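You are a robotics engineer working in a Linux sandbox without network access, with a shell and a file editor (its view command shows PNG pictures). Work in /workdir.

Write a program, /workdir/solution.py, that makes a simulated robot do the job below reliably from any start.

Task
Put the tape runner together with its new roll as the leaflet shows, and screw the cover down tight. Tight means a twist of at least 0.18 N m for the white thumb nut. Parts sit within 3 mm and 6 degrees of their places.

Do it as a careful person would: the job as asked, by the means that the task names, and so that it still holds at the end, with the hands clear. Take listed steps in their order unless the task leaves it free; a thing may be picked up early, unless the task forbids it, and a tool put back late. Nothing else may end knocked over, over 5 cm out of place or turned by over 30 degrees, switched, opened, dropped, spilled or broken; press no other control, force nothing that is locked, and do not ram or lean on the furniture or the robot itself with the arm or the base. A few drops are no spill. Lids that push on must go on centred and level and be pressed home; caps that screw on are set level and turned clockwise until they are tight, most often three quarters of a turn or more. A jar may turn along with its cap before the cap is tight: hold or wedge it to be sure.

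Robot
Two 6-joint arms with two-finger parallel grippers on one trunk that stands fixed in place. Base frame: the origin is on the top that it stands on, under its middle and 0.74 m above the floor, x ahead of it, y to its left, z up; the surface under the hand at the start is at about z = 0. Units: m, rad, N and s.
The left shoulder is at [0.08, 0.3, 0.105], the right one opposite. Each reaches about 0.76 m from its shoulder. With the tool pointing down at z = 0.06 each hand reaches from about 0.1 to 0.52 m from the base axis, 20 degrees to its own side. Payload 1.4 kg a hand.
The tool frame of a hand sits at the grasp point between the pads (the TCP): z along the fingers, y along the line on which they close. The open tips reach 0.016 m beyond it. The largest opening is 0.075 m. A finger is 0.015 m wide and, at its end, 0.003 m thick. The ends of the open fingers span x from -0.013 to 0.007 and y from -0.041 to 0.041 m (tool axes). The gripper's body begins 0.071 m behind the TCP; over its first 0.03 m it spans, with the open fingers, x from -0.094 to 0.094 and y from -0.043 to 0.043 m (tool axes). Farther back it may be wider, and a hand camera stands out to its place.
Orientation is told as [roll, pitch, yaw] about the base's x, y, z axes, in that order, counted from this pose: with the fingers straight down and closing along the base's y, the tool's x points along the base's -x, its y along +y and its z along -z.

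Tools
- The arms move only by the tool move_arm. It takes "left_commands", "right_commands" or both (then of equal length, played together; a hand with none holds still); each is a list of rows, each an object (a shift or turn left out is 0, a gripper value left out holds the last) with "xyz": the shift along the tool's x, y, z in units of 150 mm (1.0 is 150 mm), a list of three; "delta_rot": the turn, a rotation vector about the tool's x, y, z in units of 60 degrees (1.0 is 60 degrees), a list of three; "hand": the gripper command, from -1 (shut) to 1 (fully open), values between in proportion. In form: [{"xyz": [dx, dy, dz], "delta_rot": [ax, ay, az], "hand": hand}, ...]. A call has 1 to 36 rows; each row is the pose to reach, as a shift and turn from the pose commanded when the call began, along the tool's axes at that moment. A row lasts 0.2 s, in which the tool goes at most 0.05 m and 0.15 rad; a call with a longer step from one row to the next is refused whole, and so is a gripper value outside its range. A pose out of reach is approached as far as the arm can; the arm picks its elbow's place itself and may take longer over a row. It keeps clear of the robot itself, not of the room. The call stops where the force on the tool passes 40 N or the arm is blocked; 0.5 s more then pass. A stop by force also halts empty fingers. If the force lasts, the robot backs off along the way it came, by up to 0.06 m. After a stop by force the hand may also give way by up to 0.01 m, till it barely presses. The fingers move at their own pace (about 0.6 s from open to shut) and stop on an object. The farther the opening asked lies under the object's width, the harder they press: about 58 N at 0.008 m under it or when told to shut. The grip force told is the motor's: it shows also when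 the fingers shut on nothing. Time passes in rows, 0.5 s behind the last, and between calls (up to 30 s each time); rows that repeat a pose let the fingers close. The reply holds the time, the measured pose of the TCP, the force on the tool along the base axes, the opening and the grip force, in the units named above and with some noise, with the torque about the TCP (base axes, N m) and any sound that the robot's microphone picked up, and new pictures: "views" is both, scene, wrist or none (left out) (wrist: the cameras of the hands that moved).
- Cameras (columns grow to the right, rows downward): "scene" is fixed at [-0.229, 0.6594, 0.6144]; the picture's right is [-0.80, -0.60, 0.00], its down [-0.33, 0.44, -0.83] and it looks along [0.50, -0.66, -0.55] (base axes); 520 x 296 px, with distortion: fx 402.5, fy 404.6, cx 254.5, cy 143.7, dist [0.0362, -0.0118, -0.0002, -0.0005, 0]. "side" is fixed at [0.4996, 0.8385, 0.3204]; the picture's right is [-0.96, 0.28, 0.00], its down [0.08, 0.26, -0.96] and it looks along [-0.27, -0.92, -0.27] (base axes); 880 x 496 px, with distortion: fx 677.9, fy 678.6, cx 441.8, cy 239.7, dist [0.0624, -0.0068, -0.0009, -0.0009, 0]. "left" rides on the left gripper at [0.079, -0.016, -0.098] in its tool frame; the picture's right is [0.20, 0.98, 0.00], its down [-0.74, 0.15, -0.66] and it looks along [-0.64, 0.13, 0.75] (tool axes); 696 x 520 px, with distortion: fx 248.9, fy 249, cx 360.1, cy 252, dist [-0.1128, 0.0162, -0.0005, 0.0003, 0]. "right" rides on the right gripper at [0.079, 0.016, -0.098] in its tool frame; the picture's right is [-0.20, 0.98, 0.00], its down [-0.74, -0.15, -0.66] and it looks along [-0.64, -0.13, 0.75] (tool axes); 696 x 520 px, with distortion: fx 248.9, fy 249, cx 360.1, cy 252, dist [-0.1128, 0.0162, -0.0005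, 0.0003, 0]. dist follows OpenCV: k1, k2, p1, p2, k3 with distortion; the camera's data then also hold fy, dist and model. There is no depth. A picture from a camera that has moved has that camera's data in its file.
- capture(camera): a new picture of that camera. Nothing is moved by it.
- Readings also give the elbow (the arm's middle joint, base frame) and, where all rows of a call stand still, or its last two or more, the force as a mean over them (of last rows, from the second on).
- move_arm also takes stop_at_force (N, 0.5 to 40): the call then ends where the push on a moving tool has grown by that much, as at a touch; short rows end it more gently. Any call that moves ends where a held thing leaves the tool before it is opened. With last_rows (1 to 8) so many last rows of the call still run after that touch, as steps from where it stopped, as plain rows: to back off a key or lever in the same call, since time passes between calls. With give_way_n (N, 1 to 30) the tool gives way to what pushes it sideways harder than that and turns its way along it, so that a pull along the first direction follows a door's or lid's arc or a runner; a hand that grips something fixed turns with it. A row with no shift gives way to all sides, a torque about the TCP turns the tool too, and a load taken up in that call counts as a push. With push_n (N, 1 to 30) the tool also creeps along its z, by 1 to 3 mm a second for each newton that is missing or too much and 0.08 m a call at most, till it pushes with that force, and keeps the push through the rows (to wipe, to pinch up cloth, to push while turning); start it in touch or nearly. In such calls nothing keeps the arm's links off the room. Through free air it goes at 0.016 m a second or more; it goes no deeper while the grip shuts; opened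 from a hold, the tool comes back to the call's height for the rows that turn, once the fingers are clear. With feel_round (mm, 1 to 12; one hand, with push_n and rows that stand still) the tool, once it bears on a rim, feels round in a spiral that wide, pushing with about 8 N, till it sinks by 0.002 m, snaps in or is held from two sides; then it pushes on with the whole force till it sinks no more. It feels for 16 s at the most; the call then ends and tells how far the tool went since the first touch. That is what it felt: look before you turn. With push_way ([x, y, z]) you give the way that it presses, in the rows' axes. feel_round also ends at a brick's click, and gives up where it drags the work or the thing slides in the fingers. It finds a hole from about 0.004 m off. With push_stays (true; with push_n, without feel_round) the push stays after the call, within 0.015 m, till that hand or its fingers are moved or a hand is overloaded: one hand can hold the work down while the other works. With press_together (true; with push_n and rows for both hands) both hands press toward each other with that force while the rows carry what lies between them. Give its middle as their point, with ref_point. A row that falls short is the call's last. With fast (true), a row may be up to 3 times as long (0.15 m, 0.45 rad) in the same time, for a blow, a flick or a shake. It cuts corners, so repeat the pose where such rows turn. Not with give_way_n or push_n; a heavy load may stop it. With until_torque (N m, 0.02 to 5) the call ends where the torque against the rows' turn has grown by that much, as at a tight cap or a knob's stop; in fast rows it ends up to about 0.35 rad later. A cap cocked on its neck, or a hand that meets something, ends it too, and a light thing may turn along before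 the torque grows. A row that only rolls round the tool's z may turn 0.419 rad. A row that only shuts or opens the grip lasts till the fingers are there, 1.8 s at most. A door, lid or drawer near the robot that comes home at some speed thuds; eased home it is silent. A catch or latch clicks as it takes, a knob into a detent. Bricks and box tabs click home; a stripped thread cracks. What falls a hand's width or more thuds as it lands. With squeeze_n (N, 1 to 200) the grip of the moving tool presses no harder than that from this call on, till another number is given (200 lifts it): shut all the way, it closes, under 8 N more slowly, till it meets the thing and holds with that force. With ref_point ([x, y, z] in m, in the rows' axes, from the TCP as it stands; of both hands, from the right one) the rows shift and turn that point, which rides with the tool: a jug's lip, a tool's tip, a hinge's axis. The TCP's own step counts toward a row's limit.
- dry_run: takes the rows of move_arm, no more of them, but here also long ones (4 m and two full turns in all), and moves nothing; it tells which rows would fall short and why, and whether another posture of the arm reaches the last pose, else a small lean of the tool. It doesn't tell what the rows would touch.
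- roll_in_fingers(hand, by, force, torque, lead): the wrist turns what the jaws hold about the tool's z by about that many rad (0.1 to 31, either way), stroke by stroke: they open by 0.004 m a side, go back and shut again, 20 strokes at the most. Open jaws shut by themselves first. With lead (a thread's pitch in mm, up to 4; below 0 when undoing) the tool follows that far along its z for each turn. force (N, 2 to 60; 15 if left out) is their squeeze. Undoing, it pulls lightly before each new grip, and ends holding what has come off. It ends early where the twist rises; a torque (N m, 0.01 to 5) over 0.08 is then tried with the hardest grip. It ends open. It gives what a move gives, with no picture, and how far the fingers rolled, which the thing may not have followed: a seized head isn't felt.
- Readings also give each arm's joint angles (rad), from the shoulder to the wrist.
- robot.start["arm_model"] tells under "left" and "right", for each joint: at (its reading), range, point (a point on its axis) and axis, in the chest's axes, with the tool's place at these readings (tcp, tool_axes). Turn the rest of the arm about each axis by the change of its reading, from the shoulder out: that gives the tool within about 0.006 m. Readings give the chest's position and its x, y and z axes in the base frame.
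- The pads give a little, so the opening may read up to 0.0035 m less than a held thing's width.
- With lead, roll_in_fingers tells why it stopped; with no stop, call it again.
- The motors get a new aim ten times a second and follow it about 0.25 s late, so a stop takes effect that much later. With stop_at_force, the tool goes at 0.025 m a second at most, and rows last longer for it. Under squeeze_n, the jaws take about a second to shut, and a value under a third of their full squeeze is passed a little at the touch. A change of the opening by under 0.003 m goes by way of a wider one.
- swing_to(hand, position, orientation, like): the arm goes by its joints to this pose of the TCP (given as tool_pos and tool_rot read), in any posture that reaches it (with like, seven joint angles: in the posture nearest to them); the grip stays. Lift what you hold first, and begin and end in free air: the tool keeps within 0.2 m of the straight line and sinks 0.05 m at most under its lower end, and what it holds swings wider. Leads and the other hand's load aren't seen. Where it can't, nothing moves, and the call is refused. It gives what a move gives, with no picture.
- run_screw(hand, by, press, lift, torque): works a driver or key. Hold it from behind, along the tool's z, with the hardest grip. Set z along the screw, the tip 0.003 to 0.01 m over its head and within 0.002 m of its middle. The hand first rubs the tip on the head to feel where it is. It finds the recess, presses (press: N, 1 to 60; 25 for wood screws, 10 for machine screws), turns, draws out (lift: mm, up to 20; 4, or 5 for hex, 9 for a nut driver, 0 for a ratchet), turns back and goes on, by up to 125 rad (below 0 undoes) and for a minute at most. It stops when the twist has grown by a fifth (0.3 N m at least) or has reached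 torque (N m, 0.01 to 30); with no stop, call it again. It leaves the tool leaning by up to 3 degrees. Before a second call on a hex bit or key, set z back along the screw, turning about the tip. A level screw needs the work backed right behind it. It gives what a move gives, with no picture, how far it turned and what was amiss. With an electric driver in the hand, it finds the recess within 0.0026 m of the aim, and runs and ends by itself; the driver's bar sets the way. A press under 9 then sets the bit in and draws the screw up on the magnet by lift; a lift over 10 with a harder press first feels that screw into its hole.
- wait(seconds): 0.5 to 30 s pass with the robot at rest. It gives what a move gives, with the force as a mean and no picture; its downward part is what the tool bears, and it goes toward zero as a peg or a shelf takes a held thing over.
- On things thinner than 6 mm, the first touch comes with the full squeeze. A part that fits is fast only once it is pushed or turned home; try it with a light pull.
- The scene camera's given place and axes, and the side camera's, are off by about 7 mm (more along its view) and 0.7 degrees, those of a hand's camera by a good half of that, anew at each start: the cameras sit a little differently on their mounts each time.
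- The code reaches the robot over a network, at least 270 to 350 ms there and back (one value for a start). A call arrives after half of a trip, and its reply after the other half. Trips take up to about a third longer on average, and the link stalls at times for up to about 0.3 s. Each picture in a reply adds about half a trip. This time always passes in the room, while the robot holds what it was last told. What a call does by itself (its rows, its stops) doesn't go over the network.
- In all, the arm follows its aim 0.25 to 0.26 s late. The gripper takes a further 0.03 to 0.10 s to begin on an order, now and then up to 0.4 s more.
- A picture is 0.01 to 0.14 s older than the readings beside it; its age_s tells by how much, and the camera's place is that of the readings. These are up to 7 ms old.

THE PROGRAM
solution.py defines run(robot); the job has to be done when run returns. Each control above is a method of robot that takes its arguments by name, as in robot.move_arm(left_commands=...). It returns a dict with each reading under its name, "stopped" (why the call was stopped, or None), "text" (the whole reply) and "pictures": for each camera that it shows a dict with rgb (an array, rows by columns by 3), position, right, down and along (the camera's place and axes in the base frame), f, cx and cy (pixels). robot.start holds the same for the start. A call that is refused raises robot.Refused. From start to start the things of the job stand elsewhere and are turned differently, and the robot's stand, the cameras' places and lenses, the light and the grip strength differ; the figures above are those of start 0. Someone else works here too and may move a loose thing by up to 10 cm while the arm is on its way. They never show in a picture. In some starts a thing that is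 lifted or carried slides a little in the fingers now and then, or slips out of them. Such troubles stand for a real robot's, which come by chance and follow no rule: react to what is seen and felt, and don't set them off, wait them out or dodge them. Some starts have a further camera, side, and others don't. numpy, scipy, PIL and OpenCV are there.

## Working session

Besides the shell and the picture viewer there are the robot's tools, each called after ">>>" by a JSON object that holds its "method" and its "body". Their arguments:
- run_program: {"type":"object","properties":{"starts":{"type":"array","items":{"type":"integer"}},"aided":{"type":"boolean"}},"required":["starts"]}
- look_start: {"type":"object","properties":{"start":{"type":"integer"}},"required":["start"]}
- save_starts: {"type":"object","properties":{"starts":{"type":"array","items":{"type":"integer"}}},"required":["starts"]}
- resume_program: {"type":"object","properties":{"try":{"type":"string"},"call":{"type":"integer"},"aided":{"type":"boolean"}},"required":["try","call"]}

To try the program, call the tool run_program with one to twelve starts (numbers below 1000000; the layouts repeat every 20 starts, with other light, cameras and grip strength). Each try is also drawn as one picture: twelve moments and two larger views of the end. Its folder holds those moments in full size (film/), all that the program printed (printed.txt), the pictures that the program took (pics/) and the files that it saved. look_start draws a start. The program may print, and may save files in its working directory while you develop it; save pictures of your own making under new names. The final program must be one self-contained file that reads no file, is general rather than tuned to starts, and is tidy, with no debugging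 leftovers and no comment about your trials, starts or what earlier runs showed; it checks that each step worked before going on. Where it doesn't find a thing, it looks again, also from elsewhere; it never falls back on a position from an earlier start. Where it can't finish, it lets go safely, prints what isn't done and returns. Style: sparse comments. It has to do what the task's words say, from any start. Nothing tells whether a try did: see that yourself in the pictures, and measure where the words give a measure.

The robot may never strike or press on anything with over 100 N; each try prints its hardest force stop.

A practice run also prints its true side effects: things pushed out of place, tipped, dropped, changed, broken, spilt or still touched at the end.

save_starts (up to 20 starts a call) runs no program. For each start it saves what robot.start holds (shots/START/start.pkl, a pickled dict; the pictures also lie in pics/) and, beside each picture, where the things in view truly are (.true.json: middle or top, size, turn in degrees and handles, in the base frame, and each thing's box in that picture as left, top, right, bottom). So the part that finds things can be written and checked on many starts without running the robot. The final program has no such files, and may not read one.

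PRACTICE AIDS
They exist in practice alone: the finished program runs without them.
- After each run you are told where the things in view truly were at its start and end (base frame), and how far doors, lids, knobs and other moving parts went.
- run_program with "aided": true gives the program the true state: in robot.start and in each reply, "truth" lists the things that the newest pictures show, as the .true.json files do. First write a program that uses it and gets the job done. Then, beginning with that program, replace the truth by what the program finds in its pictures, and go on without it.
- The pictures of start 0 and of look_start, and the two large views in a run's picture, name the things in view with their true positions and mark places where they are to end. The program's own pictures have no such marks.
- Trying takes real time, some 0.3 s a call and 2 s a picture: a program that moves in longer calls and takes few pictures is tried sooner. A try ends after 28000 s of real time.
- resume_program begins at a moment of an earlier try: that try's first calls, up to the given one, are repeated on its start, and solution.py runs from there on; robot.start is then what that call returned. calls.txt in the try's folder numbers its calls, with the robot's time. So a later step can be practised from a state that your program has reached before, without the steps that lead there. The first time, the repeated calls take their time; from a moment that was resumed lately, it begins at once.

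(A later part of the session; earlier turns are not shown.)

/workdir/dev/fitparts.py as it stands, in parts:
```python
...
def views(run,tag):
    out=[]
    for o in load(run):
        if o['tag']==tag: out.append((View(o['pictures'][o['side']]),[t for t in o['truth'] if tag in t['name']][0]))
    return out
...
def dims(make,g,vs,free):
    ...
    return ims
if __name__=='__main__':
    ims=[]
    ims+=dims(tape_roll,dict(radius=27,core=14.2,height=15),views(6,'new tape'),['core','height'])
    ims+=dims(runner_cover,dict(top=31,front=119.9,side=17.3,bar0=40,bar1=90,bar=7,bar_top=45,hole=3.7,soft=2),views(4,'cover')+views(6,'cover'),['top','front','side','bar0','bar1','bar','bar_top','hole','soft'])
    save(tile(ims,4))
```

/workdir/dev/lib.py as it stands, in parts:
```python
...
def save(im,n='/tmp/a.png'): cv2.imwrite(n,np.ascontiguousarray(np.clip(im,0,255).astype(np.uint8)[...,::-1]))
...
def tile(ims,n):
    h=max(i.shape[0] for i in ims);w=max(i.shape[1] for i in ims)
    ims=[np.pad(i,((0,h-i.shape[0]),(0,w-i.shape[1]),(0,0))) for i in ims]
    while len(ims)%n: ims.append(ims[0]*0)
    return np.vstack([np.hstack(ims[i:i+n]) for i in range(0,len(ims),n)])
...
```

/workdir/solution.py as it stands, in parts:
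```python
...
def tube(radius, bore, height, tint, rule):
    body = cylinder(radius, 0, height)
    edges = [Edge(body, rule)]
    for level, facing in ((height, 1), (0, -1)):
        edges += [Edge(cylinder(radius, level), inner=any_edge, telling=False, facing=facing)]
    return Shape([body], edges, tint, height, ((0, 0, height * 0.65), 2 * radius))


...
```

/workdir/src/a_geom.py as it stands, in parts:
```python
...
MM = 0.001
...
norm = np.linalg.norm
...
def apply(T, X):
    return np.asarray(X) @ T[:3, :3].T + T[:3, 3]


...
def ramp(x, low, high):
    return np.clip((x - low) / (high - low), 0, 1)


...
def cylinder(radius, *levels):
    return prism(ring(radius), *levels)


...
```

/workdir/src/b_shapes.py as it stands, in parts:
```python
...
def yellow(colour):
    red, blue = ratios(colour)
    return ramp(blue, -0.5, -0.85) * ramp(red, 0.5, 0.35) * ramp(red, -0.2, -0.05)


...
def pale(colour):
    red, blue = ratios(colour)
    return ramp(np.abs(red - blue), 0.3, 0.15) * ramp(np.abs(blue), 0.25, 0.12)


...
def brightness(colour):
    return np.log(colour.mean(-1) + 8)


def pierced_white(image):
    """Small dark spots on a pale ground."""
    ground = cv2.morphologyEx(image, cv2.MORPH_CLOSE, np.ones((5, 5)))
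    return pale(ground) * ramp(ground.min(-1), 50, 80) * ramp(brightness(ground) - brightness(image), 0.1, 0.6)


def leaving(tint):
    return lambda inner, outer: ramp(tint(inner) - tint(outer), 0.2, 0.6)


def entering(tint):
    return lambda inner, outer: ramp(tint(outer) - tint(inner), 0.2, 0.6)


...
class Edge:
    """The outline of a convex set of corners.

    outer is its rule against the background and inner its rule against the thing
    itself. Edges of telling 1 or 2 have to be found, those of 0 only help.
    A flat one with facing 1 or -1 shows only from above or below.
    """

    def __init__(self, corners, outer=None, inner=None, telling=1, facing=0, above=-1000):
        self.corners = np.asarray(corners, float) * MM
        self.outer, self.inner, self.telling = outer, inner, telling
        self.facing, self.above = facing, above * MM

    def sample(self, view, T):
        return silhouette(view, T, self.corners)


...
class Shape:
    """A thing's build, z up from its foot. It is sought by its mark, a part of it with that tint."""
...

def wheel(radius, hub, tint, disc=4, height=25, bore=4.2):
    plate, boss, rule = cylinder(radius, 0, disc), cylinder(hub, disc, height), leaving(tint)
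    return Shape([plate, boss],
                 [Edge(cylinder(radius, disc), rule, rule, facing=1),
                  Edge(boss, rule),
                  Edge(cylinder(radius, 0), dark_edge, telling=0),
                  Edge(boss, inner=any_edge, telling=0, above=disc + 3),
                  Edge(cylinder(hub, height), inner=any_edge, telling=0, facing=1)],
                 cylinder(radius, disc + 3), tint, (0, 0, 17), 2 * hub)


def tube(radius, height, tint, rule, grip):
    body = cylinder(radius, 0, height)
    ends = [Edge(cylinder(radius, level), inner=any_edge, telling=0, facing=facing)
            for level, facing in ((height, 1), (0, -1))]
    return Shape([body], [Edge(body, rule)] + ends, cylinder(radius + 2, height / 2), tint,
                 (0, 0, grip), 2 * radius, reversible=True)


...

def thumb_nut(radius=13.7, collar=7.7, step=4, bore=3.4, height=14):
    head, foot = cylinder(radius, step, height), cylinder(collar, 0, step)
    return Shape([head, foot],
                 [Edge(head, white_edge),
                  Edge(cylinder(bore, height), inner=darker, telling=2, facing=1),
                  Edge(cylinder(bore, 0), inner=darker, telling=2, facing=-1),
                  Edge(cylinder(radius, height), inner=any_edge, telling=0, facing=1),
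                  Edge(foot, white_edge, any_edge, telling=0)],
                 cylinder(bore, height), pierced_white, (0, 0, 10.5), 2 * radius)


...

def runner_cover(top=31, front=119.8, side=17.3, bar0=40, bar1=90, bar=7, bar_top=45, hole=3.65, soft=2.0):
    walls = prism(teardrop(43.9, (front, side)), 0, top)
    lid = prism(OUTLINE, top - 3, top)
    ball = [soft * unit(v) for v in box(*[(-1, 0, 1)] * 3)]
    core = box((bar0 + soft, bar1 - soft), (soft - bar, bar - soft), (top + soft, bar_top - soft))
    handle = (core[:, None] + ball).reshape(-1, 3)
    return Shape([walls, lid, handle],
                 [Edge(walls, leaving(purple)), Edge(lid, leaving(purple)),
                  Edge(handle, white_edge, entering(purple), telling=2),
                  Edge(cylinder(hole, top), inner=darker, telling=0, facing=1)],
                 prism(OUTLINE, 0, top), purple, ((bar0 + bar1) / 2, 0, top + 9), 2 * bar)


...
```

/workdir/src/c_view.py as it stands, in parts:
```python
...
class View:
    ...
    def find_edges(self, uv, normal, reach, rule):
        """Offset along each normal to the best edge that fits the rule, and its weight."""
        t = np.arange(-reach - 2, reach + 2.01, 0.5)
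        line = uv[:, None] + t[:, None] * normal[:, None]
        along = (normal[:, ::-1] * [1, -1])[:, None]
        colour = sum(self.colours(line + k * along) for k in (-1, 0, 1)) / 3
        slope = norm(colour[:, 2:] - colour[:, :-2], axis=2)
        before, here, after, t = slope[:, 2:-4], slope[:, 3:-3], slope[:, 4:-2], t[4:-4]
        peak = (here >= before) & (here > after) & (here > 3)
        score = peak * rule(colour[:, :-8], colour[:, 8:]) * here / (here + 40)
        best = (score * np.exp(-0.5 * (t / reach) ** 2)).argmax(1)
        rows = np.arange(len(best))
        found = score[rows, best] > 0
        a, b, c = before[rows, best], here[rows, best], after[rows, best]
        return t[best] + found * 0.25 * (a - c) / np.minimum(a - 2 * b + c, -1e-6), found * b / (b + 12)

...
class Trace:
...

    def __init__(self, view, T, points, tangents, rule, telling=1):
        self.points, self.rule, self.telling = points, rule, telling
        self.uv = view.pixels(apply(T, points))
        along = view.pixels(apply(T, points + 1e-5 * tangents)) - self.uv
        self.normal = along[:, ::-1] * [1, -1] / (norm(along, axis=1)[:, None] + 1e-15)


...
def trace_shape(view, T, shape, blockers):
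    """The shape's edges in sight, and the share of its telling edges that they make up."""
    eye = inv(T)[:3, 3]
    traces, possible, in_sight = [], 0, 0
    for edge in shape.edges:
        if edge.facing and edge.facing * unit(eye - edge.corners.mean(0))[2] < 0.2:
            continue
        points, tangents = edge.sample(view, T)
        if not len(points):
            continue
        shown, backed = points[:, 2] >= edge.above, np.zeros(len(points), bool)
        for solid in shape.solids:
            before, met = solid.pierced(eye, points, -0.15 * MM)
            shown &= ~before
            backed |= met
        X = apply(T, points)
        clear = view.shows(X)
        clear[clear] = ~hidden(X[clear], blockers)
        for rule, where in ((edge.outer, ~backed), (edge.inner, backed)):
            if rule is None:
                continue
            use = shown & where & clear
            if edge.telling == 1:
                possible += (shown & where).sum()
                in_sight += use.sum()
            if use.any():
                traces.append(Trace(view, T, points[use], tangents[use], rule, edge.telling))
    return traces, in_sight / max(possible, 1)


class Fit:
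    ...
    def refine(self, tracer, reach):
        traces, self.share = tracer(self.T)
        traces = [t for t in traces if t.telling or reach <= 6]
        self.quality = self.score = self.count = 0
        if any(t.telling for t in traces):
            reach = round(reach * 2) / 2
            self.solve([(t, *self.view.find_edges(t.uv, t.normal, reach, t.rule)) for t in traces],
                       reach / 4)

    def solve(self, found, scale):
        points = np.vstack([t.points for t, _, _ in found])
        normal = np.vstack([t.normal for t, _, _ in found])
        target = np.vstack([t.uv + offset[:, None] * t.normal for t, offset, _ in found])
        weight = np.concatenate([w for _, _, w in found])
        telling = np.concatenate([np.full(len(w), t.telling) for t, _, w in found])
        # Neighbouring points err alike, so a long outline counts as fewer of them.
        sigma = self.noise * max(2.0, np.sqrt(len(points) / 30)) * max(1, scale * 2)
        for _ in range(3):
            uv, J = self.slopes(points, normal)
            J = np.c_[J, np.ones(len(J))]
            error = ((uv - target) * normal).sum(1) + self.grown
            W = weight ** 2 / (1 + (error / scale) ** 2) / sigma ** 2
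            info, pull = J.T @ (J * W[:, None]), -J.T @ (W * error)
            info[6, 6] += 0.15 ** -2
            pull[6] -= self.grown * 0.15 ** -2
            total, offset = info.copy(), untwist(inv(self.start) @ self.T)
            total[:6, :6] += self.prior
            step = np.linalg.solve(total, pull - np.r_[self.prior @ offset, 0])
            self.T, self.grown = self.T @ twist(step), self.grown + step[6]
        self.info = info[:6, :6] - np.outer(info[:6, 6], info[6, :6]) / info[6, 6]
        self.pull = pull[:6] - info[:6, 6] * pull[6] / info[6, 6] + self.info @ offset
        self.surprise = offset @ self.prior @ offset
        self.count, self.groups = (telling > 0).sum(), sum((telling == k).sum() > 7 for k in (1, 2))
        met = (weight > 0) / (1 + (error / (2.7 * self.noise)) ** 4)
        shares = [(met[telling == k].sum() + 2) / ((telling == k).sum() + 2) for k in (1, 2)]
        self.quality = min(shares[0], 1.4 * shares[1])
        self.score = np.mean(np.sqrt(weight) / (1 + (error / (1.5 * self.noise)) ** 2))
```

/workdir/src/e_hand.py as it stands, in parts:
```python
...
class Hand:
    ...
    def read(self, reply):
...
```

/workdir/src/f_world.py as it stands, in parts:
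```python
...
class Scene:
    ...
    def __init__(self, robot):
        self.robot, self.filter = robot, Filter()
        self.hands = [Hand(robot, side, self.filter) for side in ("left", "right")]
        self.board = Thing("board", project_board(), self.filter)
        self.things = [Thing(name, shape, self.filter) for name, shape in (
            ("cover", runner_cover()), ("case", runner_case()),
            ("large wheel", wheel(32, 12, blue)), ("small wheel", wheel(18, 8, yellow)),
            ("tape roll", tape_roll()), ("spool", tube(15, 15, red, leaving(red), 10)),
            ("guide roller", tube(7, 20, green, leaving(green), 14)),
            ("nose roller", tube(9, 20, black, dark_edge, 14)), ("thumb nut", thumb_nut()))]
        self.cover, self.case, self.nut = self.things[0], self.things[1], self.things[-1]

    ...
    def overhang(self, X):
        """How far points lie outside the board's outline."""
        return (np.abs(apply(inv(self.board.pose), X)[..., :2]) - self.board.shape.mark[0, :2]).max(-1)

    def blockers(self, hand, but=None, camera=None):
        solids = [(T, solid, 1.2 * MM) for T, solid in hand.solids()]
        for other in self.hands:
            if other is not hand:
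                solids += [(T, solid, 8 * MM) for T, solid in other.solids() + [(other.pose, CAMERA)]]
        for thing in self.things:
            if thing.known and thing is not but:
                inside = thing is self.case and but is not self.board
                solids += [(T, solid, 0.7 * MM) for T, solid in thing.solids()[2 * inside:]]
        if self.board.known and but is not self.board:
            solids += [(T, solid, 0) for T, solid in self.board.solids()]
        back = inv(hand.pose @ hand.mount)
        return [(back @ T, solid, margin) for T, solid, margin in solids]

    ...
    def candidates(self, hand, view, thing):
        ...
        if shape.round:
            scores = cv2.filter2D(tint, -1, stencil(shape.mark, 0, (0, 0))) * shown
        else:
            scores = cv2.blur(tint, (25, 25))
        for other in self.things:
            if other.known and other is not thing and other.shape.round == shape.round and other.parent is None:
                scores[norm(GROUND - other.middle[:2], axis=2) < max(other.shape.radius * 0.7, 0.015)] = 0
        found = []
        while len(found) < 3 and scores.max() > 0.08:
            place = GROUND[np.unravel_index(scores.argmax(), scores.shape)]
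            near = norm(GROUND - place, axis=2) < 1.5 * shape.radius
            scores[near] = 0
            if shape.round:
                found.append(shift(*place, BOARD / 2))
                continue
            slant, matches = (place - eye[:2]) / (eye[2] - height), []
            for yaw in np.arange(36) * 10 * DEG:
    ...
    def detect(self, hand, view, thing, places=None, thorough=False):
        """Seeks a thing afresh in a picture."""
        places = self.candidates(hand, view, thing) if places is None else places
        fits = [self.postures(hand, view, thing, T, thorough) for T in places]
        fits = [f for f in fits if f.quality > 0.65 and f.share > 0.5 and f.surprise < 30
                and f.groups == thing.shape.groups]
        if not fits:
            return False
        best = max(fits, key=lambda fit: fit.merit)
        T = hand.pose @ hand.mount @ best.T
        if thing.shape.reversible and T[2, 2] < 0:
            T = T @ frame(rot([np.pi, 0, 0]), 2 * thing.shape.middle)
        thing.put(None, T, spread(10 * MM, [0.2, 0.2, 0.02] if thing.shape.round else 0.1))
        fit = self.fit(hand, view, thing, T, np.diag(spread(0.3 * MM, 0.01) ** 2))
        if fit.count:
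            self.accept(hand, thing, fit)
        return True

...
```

View /tmp/a.png

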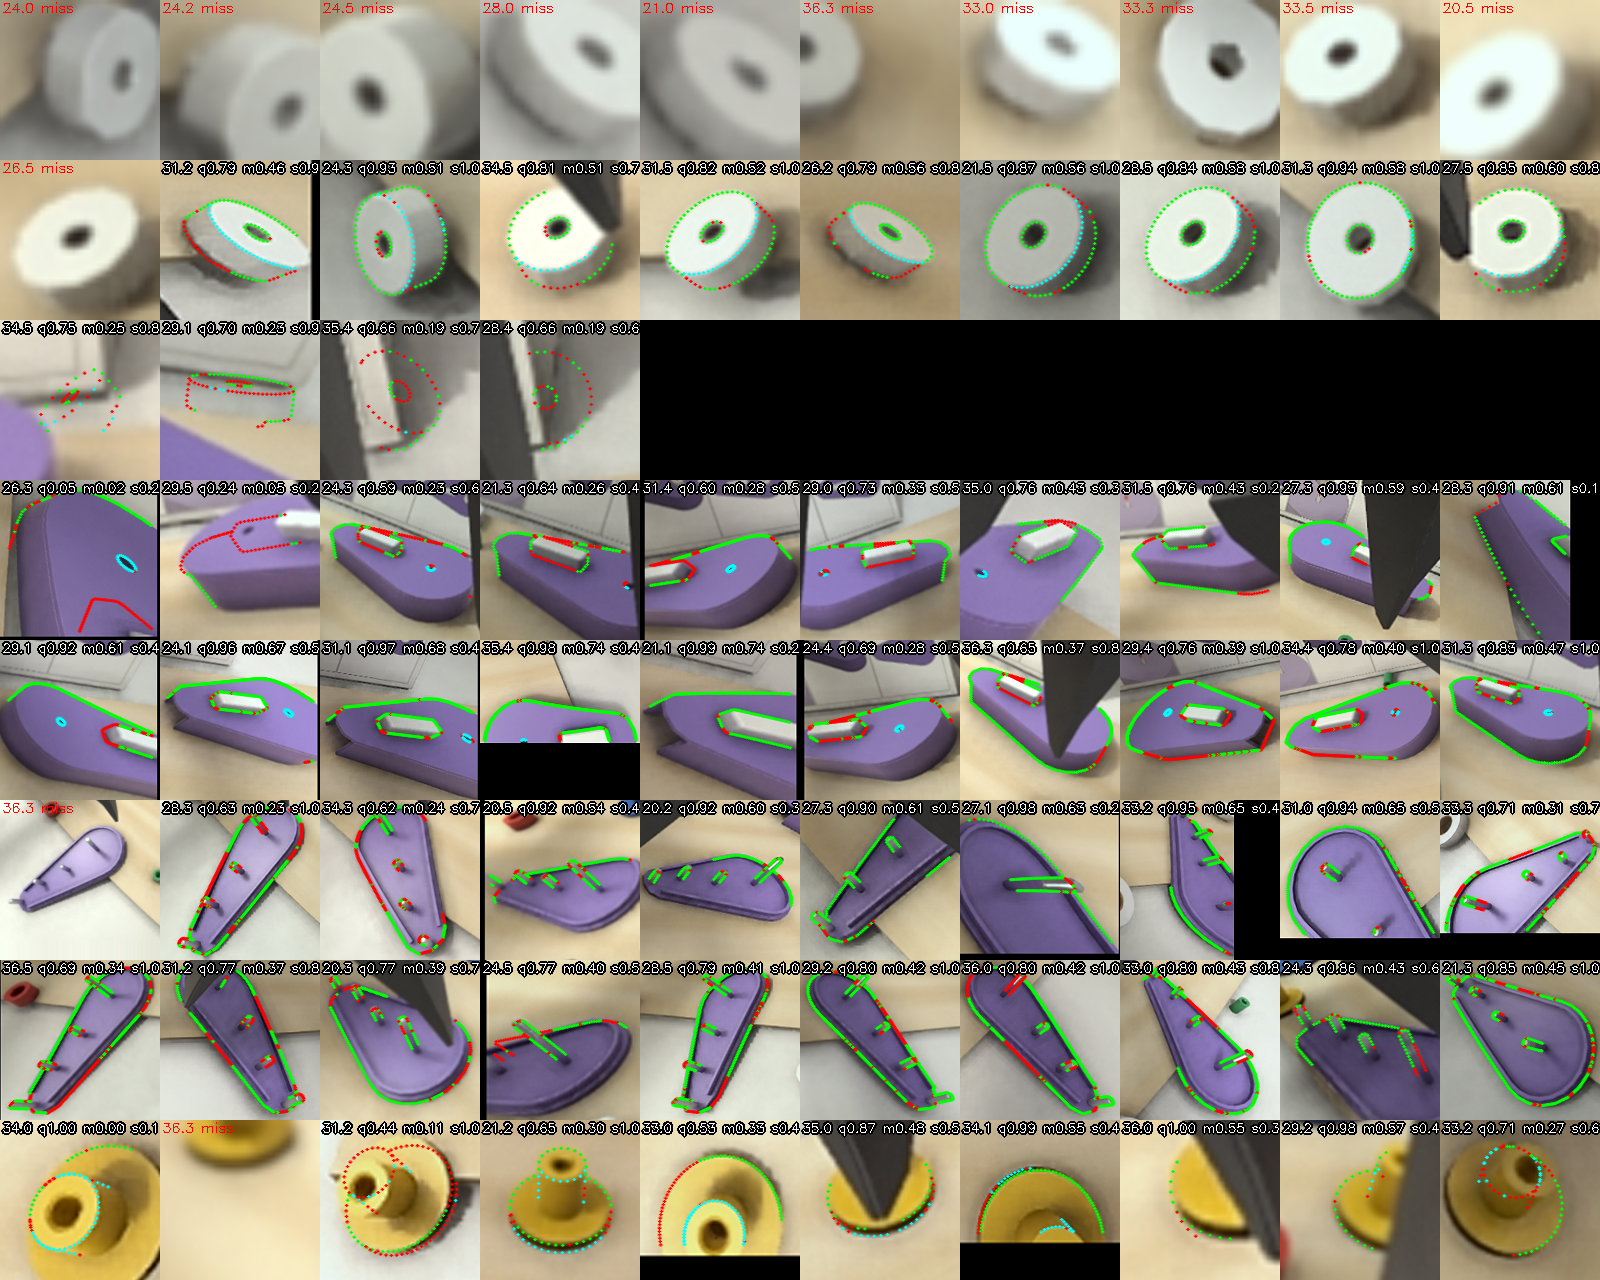

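```bash
cd /workdir; python - <<'E'
s=open('/workdir/src/b_shapes.py').read()
s=s.replace("front=119.8, side=17.3, bar0=40, bar1=90, bar=7, bar_top=45, hole=3.65, soft=2.0","front=119.4, side=17.4, bar0=40, bar1=90, bar=7, bar_top=45, hole=3.7, soft=3.0")
i=s.index("def pierced_white");j=s.index("def leaving")
s=s[:i]+'''def pierced_white(image):
    """Dark spots with a pale ring all round them."""
    circle = cv2.circle(np.zeros((7, 7), np.uint8), (3, 3), 3, 1)
    light = brightness(image).astype(np.float32)
    paleness = cv2.blur(pale(image).astype(np.float32), (7, 7))
    return paleness * ramp(cv2.erode(light, circle) - light, 0.0, 0.35)


'''+s[j:]
s=s.replace("ramp(blue, -0.5, -0.85) * ramp(red, 0.5, 0.35) * ramp(red, -0.2, -0.05)","ramp(blue, -0.35, -1.0) * ramp(red, 0.65, 0.45) * ramp(red, -0.2, -0.05)")
s=s.replace("height=25, bore=4.2):","height=25, bore=3.6, sink=0.5):")
s=s.replace('''                  Edge(cylinder(hub, height), inner=any_edge, telling=0, facing=1)],
''','''                  Edge(cylinder(hub, height), inner=any_edge, telling=0, facing=1),
                  Edge(cylinder(bore, height), inner=darker, telling=2, facing=1),
                  Edge(cylinder(bore, 0), inner=darker, telling=2, facing=-1)],
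''')
s=s.replace("def tube(radius, height, tint, rule, grip):","def tube(radius, bore, height, tint, rule, grip):")
s=s.replace('''    ends = [Edge(cylinder(radius, level), inner=any_edge, telling=0, facing=facing)
            for level, facing in ((height, 1), (0, -1))]
''','''    ends = [Edge(cylinder(r, level), inner=inner, telling=0, facing=facing)
            for level, facing in ((height, 1), (0, -1)) for r, inner in ((radius, any_edge), (bore, darker))]
''')
open('/workdir/src/b_shapes.py','w').write(s)
s=open('/workdir/src/f_world.py').read()
s=s.replace("if self.board.known and but is not self.board:","if but is not None and but is not self.board and but.known and self.overhang(but.middle) > 0:")
s=s.replace("tube(15, 15,","tube(15, 8.6, 15,").replace("tube(7, 20,","tube(7, 3.6, 20,").replace("tube(9, 20,","tube(9, 3.6, 20,")
s=s.replace("while len(found) < 3 and","while len(found) < 4 and")
s=s.replace("if f.quality > 0.65 and f.share > 0.5 and f.surprise < 30","if f.quality > 0.65 and f.merit > 0.35 and f.share > 0.45 and f.surprise < 30")
open('/workdir/src/f_world.py','w').write(s)
s=open('/workdir/dev/fitparts.py').read()
i=s.index("if __name__")
s=s[:i]+'''if __name__=='__main__':
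    ims=[]
    ims+=dims(wheel,dict(radius=32,hub=12,tint=blue,disc=4,height=25,bore=3.6),views(6,'large'),['hub','bore'])
    ims+=dims(wheel,dict(radius=18,hub=8,tint=yellow,disc=4,height=25,bore=3.6),views(6,'small'),['hub','bore'])
    ims+=dims(tube,dict(radius=15,bore=8.6,height=15,tint=red,rule=leaving(red),grip=1),views(6,'red'),['bore'])
    ims+=dims(tube,dict(radius=9,bore=3.6,height=20,tint=black,rule=dark_edge,grip=1),views(6,'black'),['bore'])
    ims+=dims(tube,dict(radius=7,bore=3.6,height=20,tint=green,rule=leaving(green),grip=1),views(6,'green'),['bore'])
    ims+=dims(thumb_nut,dict(radius=13.7,collar=7.7,step=4,bore=3.4,height=14),views(6,'nut'),['radius','bore'])
    save(tile(ims,6))
'''
s=s.replace("],400,","],270,")
open('/workdir/dev/fitparts.py','w').write(s)
E
cd dev; export OMP_NUM_THREADS=1; python fitparts.py & python t_survey.py; wait
```

```text
{'radius': 32.0, 'hub': 11.85, 'disc': 4.0, 'height': 25.0, 'bore': 3.23}
{'radius': 18.0, 'hub': 7.89, 'disc': 4.0, 'height': 25.0, 'bore': 4.0}
{'radius': 15.0, 'bore': 8.87, 'height': 15.0, 'grip': 1.0}
{'radius': 9.0, 'bore': 4.14, 'height': 20.0, 'grip': 1.0}
{'radius': 7.0, 'bore': 4.09, 'height': 20.0, 'grip': 1.0}
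{'radius': 14.23, 'collar': 7.7, 'step': 4.0, 'bore': 3.44, 'height': 14.0}
24 True 8s [-2.1  0.3] cover 1,-1 t0/0r|case 1,-1 t0/0r|large 1,-1 t0/0r|small 1,-0 t0/0r|tape  3,-3 t9/12|spool 3,-1 t0/0r|guide 1,-0 t0/0r|nose  2,-0 t90/90r|thumb 2,1 t49/50|board 1,0 t0/0r
29 True 9s [ 1.5 -3.6] cover 1,-1 t0/0r|case 2,-2 t2/0|large ---|small 0,-1 t0/0r|tape  1,-0 t0/0r|spool 0,-1 t0/0r|guide 1,-0 t0/0r|nose  0,-0 t0/0r|thumb 3,1 t25/38|board 0,-0 t0/0r
35 True 8s [-2.9 -0.8] cover 1,-0 t0/0r|case 1,0 t8/8|large 3,-1 t0/0r|small 1,-0 t0/0r|tape  0,-1 t0/0r|spool 2,-0 t0/0r|guide 0,0 t0/0r|nose  1,-0 t90/90r|thumb 2,-0 t37/38|board 1,-0 t0/0r
31 True 8s [-1.7  1.3] cover 2,-0 t0/0r|case 1,-0 t0/0r|large 1,-0 t0/0r|small ---|tape  0,-1 t0/0r|spool 2,-0 t0/0r|guide 0,-0 t0/0r|nose  2,0 t90/90r|thumb 2,0 t0/0r|board 1,-0 t0/0r
34 True 12s [-5.7 -4.6] cover 1,-0 t0/0r|case 2,-1 t1/0|large 1,-0 t0/0r|small 1,-0 t0/0r|tape  2,-1 t0/0r|spool 1,-1 t0/0r|guide 1,-0 t90/90r|nose  0,-0 t0/0r|thumb 2,0 t0/0r|board 0,0 t0/0r
27 True 13s [-1.4  3.2] cover 3,-0 t0/0r|case 2,-1 t0/0r|large 7,0 t8/8|small 12,-5 t18/18|tape  5,-1 t0/0r|spool 8,1 t21/22|guide 3,0 t0/0r|nose  8,-0 t0/0r|thumb 5,1 t0/0r|board 1,-0 t0/0r
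28 True 9s [ 5.6 -3.4] cover 1,-1 t5/5|case 1,-1 t5/5|large 1,0 t14/14|small 0,-1 t0/0r|tape  0,-0 t0/0r|spool 1,-1 t0/0r|guide 1,-0 t0/0r|nose  1,-0 t0/0r|thumb 1,0 t0/0r|board 0,-0 t0/0r
21 True 7s [ 5.9 -2.2] cover 2,-0 t0/0r|case 2,-3 t7/9|large 2,-0 t0/0r|small 1,-0 t0/0r|tape  1,-1 t0/0r|spool 1,-1 t0/0r|guide 1,-0 t0/0r|nose  0,-0 t0/0r|thumb 4,0 t0/0r|board 0,-0 t0/0r
36 True 9s [-1.6  1.3] cover 1,-1 t0/0r|case 0,-1 t4/4|large 1,1 t11/11|small 1,-0 t0/0r|tape  0,-1 t0/0r|spool 0,-0 t0/0r|guide 1,-0 t0/0r|nose  2,0 t0/0r|thumb 2,-3 t14/0|board 0,0 t0/0r
33 True 14s [-0.1 -4.1] cover 5,-0 t0/0r|case 2,-1 t0/0r|large 5,-0 t0/0r|small 5,-1 t0/0r|tape  4,-0 t12/12|spool 6,-1 t0/0r|guide 3,0 t0/0r|nose  2,-0 t0/0r|thumb 2,-0 t0/0r|board 1,-0 t0/0r
20 True 9s [-1.4  1.2] cover 1,-1 t0/0r|case 0,-1 t0/0r|large 1,-0 t0/0r|small 2,-1 t0/0r|tape  1,-1 t0/0r|spool 1,-1 t0/0r|guide 1,-0 t0/0r|nose  0,-0 t0/0r|thumb 1,-1 t9/0|board 1,0 t0/0r
26 True 12s [ 3.3 -5.4] cover 3,-0 t0/0r|case 1,-1 t4/4|large 2,-0 t0/0r|small 2,-0 t0/0r|tape  2,-0 t0/0r|spool 1,-1 t0/0r|guide 2,-0 t0/0r|nose  0,-0 t0/0r|thumb 1,-0 t0/0r|board 1,-0 t0/0r
```

View /tmp/a.png

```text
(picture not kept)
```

```bash
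cd /workdir; python - <<'E'
s=open('/workdir/src/b_shapes.py').read()
s=s.replace("    A flat one with facing 1 or -1 shows only from above or below.\n","    A flat one with facing 1 or -1 shows only from above or below. A chamfered\n    one shifts with the light by its slop.\n")
s=s.replace("facing=0, above=-1000):","facing=0, above=-1000, slop=0):").replace("self.facing, self.above = facing, above * MM","self.facing, self.above, self.slop = facing, above * MM, slop * MM")
s=s.replace("height=25, bore=3.6, sink=0.5):","height=25, bore=3.6):")
s=s.replace("Edge(cylinder(bore, height), inner=darker, telling=2, facing=1),\n                  Edge(cylinder(bore, 0), inner=darker, telling=2, facing=-1)],","Edge(cylinder(bore, height), inner=darker, telling=2, facing=1, slop=0.6),\n                  Edge(cylinder(bore, 0), inner=darker, telling=2, facing=-1, slop=0.6)],")
s=s.replace('''    ends = [Edge(cylinder(r, level), inner=inner, telling=0, facing=facing)
            for level, facing in ((height, 1), (0, -1)) for r, inner in ((radius, any_edge), (bore, darker))]
    return Shape([body], [Edge(body, rule)] + ends,''','''    edges = [Edge(body, rule)]
    for level, facing in ((height, 1), (0, -1)):
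        edges += [Edge(cylinder(radius, level), inner=any_edge, telling=0, facing=facing),
                  Edge(cylinder(bore, level), inner=darker, telling=0, facing=facing, slop=0.6)]
    return Shape([body], edges,''')
s=s.replace("[Edge(head, white_edge),","[Edge(head, white_edge, slop=0.1),").replace("radius=13.7, collar","radius=13.8, collar")
s=s.replace("Edge(handle, white_edge, entering(purple), telling=2)","Edge(handle, white_edge, entering(purple), telling=2, slop=0.2)")
open('/workdir/src/b_shapes.py','w').write(s)
s=open('/workdir/src/c_view.py').read()
s=s.replace("rule, telling=1):\n        self.points, self.rule, self.telling = points, rule, telling\n","rule, telling=1, slop=0.0):\n        self.points, self.rule, self.telling = points, rule, telling\n        self.slop = slop * view.focal[0] / norm(apply(T, points[0]))\n")
s=s.replace("rule, edge.telling))","rule, edge.telling, edge.slop))")
s=s.replace('''            reach = round(reach * 2) / 2
            self.solve([(t, *self.view.find_edges(t.uv, t.normal, reach, t.rule)) for t in traces],
                       reach / 4)''','''            self.solve([(t, *self.view.find_edges(t.uv, t.normal, reach + t.slop, t.rule)) for t in traces],
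                       reach / 4)''')
s=s.replace("        t = np.arange(-reach - 2, reach + 2.01, 0.5)\n","        t = np.arange(-round(2 * reach) - 4, round(2 * reach) + 5) / 2\n")
s=s.replace("        # Neighbouring points","        slop = np.concatenate([np.full(len(w), 1 + t.slop / self.noise) for t, _, w in found])\n        # Neighbouring points")
s=s.replace('''            J = np.c_[J, np.ones(len(J))]
            error = ((uv - target) * normal).sum(1) + self.grown
''','''            J = np.c_[J, np.ones(len(J))] / slop[:, None]
            error = (((uv - target) * normal).sum(1) + self.grown) / slop
''')
s=s.replace("(2.7 * self.noise)","(2.7 * self.noise)")
open('/workdir/src/c_view.py','w').write(s)
E
cd dev; export OMP_NUM_THREADS=1; python t_det.py 'small wheel' & python t_survey.py; wait; python t_survey.py 27
```

```text
small wheel true 35 passed 28 [0.   0.17 0.22 0.25 0.26 0.28 0.28 0.31 0.36 0.45 0.51 0.52 0.52 0.58
 0.58 0.59 0.59 0.6  0.61 0.61 0.63 0.64 0.66 0.66 0.67 0.68 0.68 0.68
 0.69 0.7  0.7  0.72 0.72 0.74 0.75] false [0.64 0.66 0.68]
24 True 9s [-1.9 -0.2] cover 1,-1 t0/0r|case 1,-1 t0/0r|large 2,-0 t0/0r|small 1,-0 t0/0r|tape  2,-1 t12/12|spool 2,-1 t0/0r|guide 0,-0 t0/0r|nose  2,-0 t90/90r|thumb 2,1 t49/50|board 1,-0 t0/0r
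29 True 10s [ 1.7 -3.8] cover 1,-1 t0/0r|case 2,-2 t2/0|large 1,-0 t0/0r|small 0,-1 t0/0r|tape  1,-0 t0/0r|spool 0,-1 t0/0r|guide 1,-0 t0/0r|nose  0,0 t0/0r|thumb 3,-1 t25/38|board 0,-0 t0/0r
35 True 9s [-2.8 -0.9] cover 1,-0 t0/0r|case 1,0 t8/8|large 3,-1 t0/0r|small 1,-0 t0/0r|tape  0,-1 t0/0r|spool 2,-0 t0/0r|guide 0,0 t0/0r|nose  1,-0 t90/90r|thumb 3,-2 t37/38|board 1,-0 t0/0r
31 True 5s [-2.3  1.6] cover 2,-0 t0/0r|case 1,-0 t0/0r|large 1,-0 t0/0r|small ---|tape  1,-1 t0/0r|spool 3,-1 t0/0r|guide 0,-0 t0/0r|nose  2,0 t90/90r|thumb 2,0 t0/0r|board 1,-0 t0/0r
34 True 7s [-4.6 -3.3] cover 2,-0 t0/0r|case 1,-1 t1/0|large 1,-0 t0/0r|small 2,-0 t0/0r|tape  4,-1 t0/0r|spool 2,-1 t0/0r|guide 2,-0 t90/90r|nose  0,-0 t0/0r|thumb 3,0 t0/0r|board 0,0 t0/0r
27 True 10s [-0.3  2. ] cover 3,-1 t0/0r|case 2,-1 t0/0r|large 7,0 t8/8|small 7,-2 t18/18|tape  5,-1 t0/0r|spool 8,1 t22/22|guide 3,-0 t0/0r|nose  7,8 t5/0|thumb 5,1 t0/0r|board 1,-0 t0/0r
28 True 7s [ 4.4 -2.8] cover 1,-1 t5/5|case 1,-1 t5/5|large 1,0 t14/14|small 0,-0 t0/0r|tape  1,-0 t0/0r|spool 1,-0 t0/0r|guide 1,-0 t0/0r|nose  1,-0 t0/0r|thumb 1,-0 t0/0r|board 0,-0 t0/0r
21 True 5s [ 5.8 -2.3] cover 2,-0 t0/0r|case 2,-3 t7/9|large 2,-0 t0/0r|small 1,-0 t0/0r|tape  1,-1 t0/0r|spool 1,-1 t0/0r|guide 1,-0 t0/0r|nose  0,-0 t0/0r|thumb 4,-0 t0/0r|board 0,-0 t0/0r
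36 True 6s [-1.9  2.2] cover 2,-1 t0/0r|case 1,-1 t4/4|large 1,1 t11/11|small 1,-0 t0/0r|tape  0,-1 t0/0r|spool 1,-0 t0/0r|guide 1,-1 t10/0|nose  2,0 t0/0r|thumb 185,-6 t9/0|board 1,-0 t0/0r
33 True 10s [ 0.1 -3.3] cover 6,-0 t0/0r|case 2,-1 t0/0r|large 5,-0 t0/0r|small 5,-1 t0/0r|tape  4,-0 t12/12|spool 7,-1 t0/0r|guide 3,-0 t0/0r|nose  2,-0 t0/0r|thumb 2,0 t0/0r|board 1,-0 t0/0r
20 True 9s [-1.4  0.6] cover 1,-1 t0/0r|case 0,-1 t0/0r|large 1,-0 t0/0r|small 1,-0 t0/0r|tape  1,-1 t0/0r|spool 0,-1 t0/0r|guide 1,0 t0/0r|nose  0,-0 t0/0r|thumb 1,-1 t10/0|board 1,0 t0/0r
26 True 13s [ 3.6 -5.3] cover 3,-1 t0/0r|case 1,-1 t4/4|large 2,-0 t0/0r|small 2,-0 t0/0r|tape  2,-0 t0/0r|spool 1,-1 t0/0r|guide 1,-0 t0/0r|nose  0,-0 t0/0r|thumb 1,-0 t0/0r|board 1,-0 t0/0r
['tape roll', 'guide roller', 'thumb nut', 'large wheel', 'case', 'cover']
['large wheel', 'cover', 'tape roll']
['tape roll', 'guide roller', 'large wheel', 'case', 'spool']
['guide roller', 'case', 'spool', 'cover', 'small wheel']
['cover', 'guide roller']
['case', 'nose roller', 'thumb nut']
27 True 17s [-0.3  2. ] cover 3,-1 t0/0r|case 2,-1 t0/0r|large 7,0 t8/8|small 7,-2 t18/18|tape  5,-1 t0/0r|spool 8,1 t22/22|guide 3,-0 t0/0r|nose  7,8 t5/0|thumb 5,1 t0/0r|board 1,-0 t0/0r
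```

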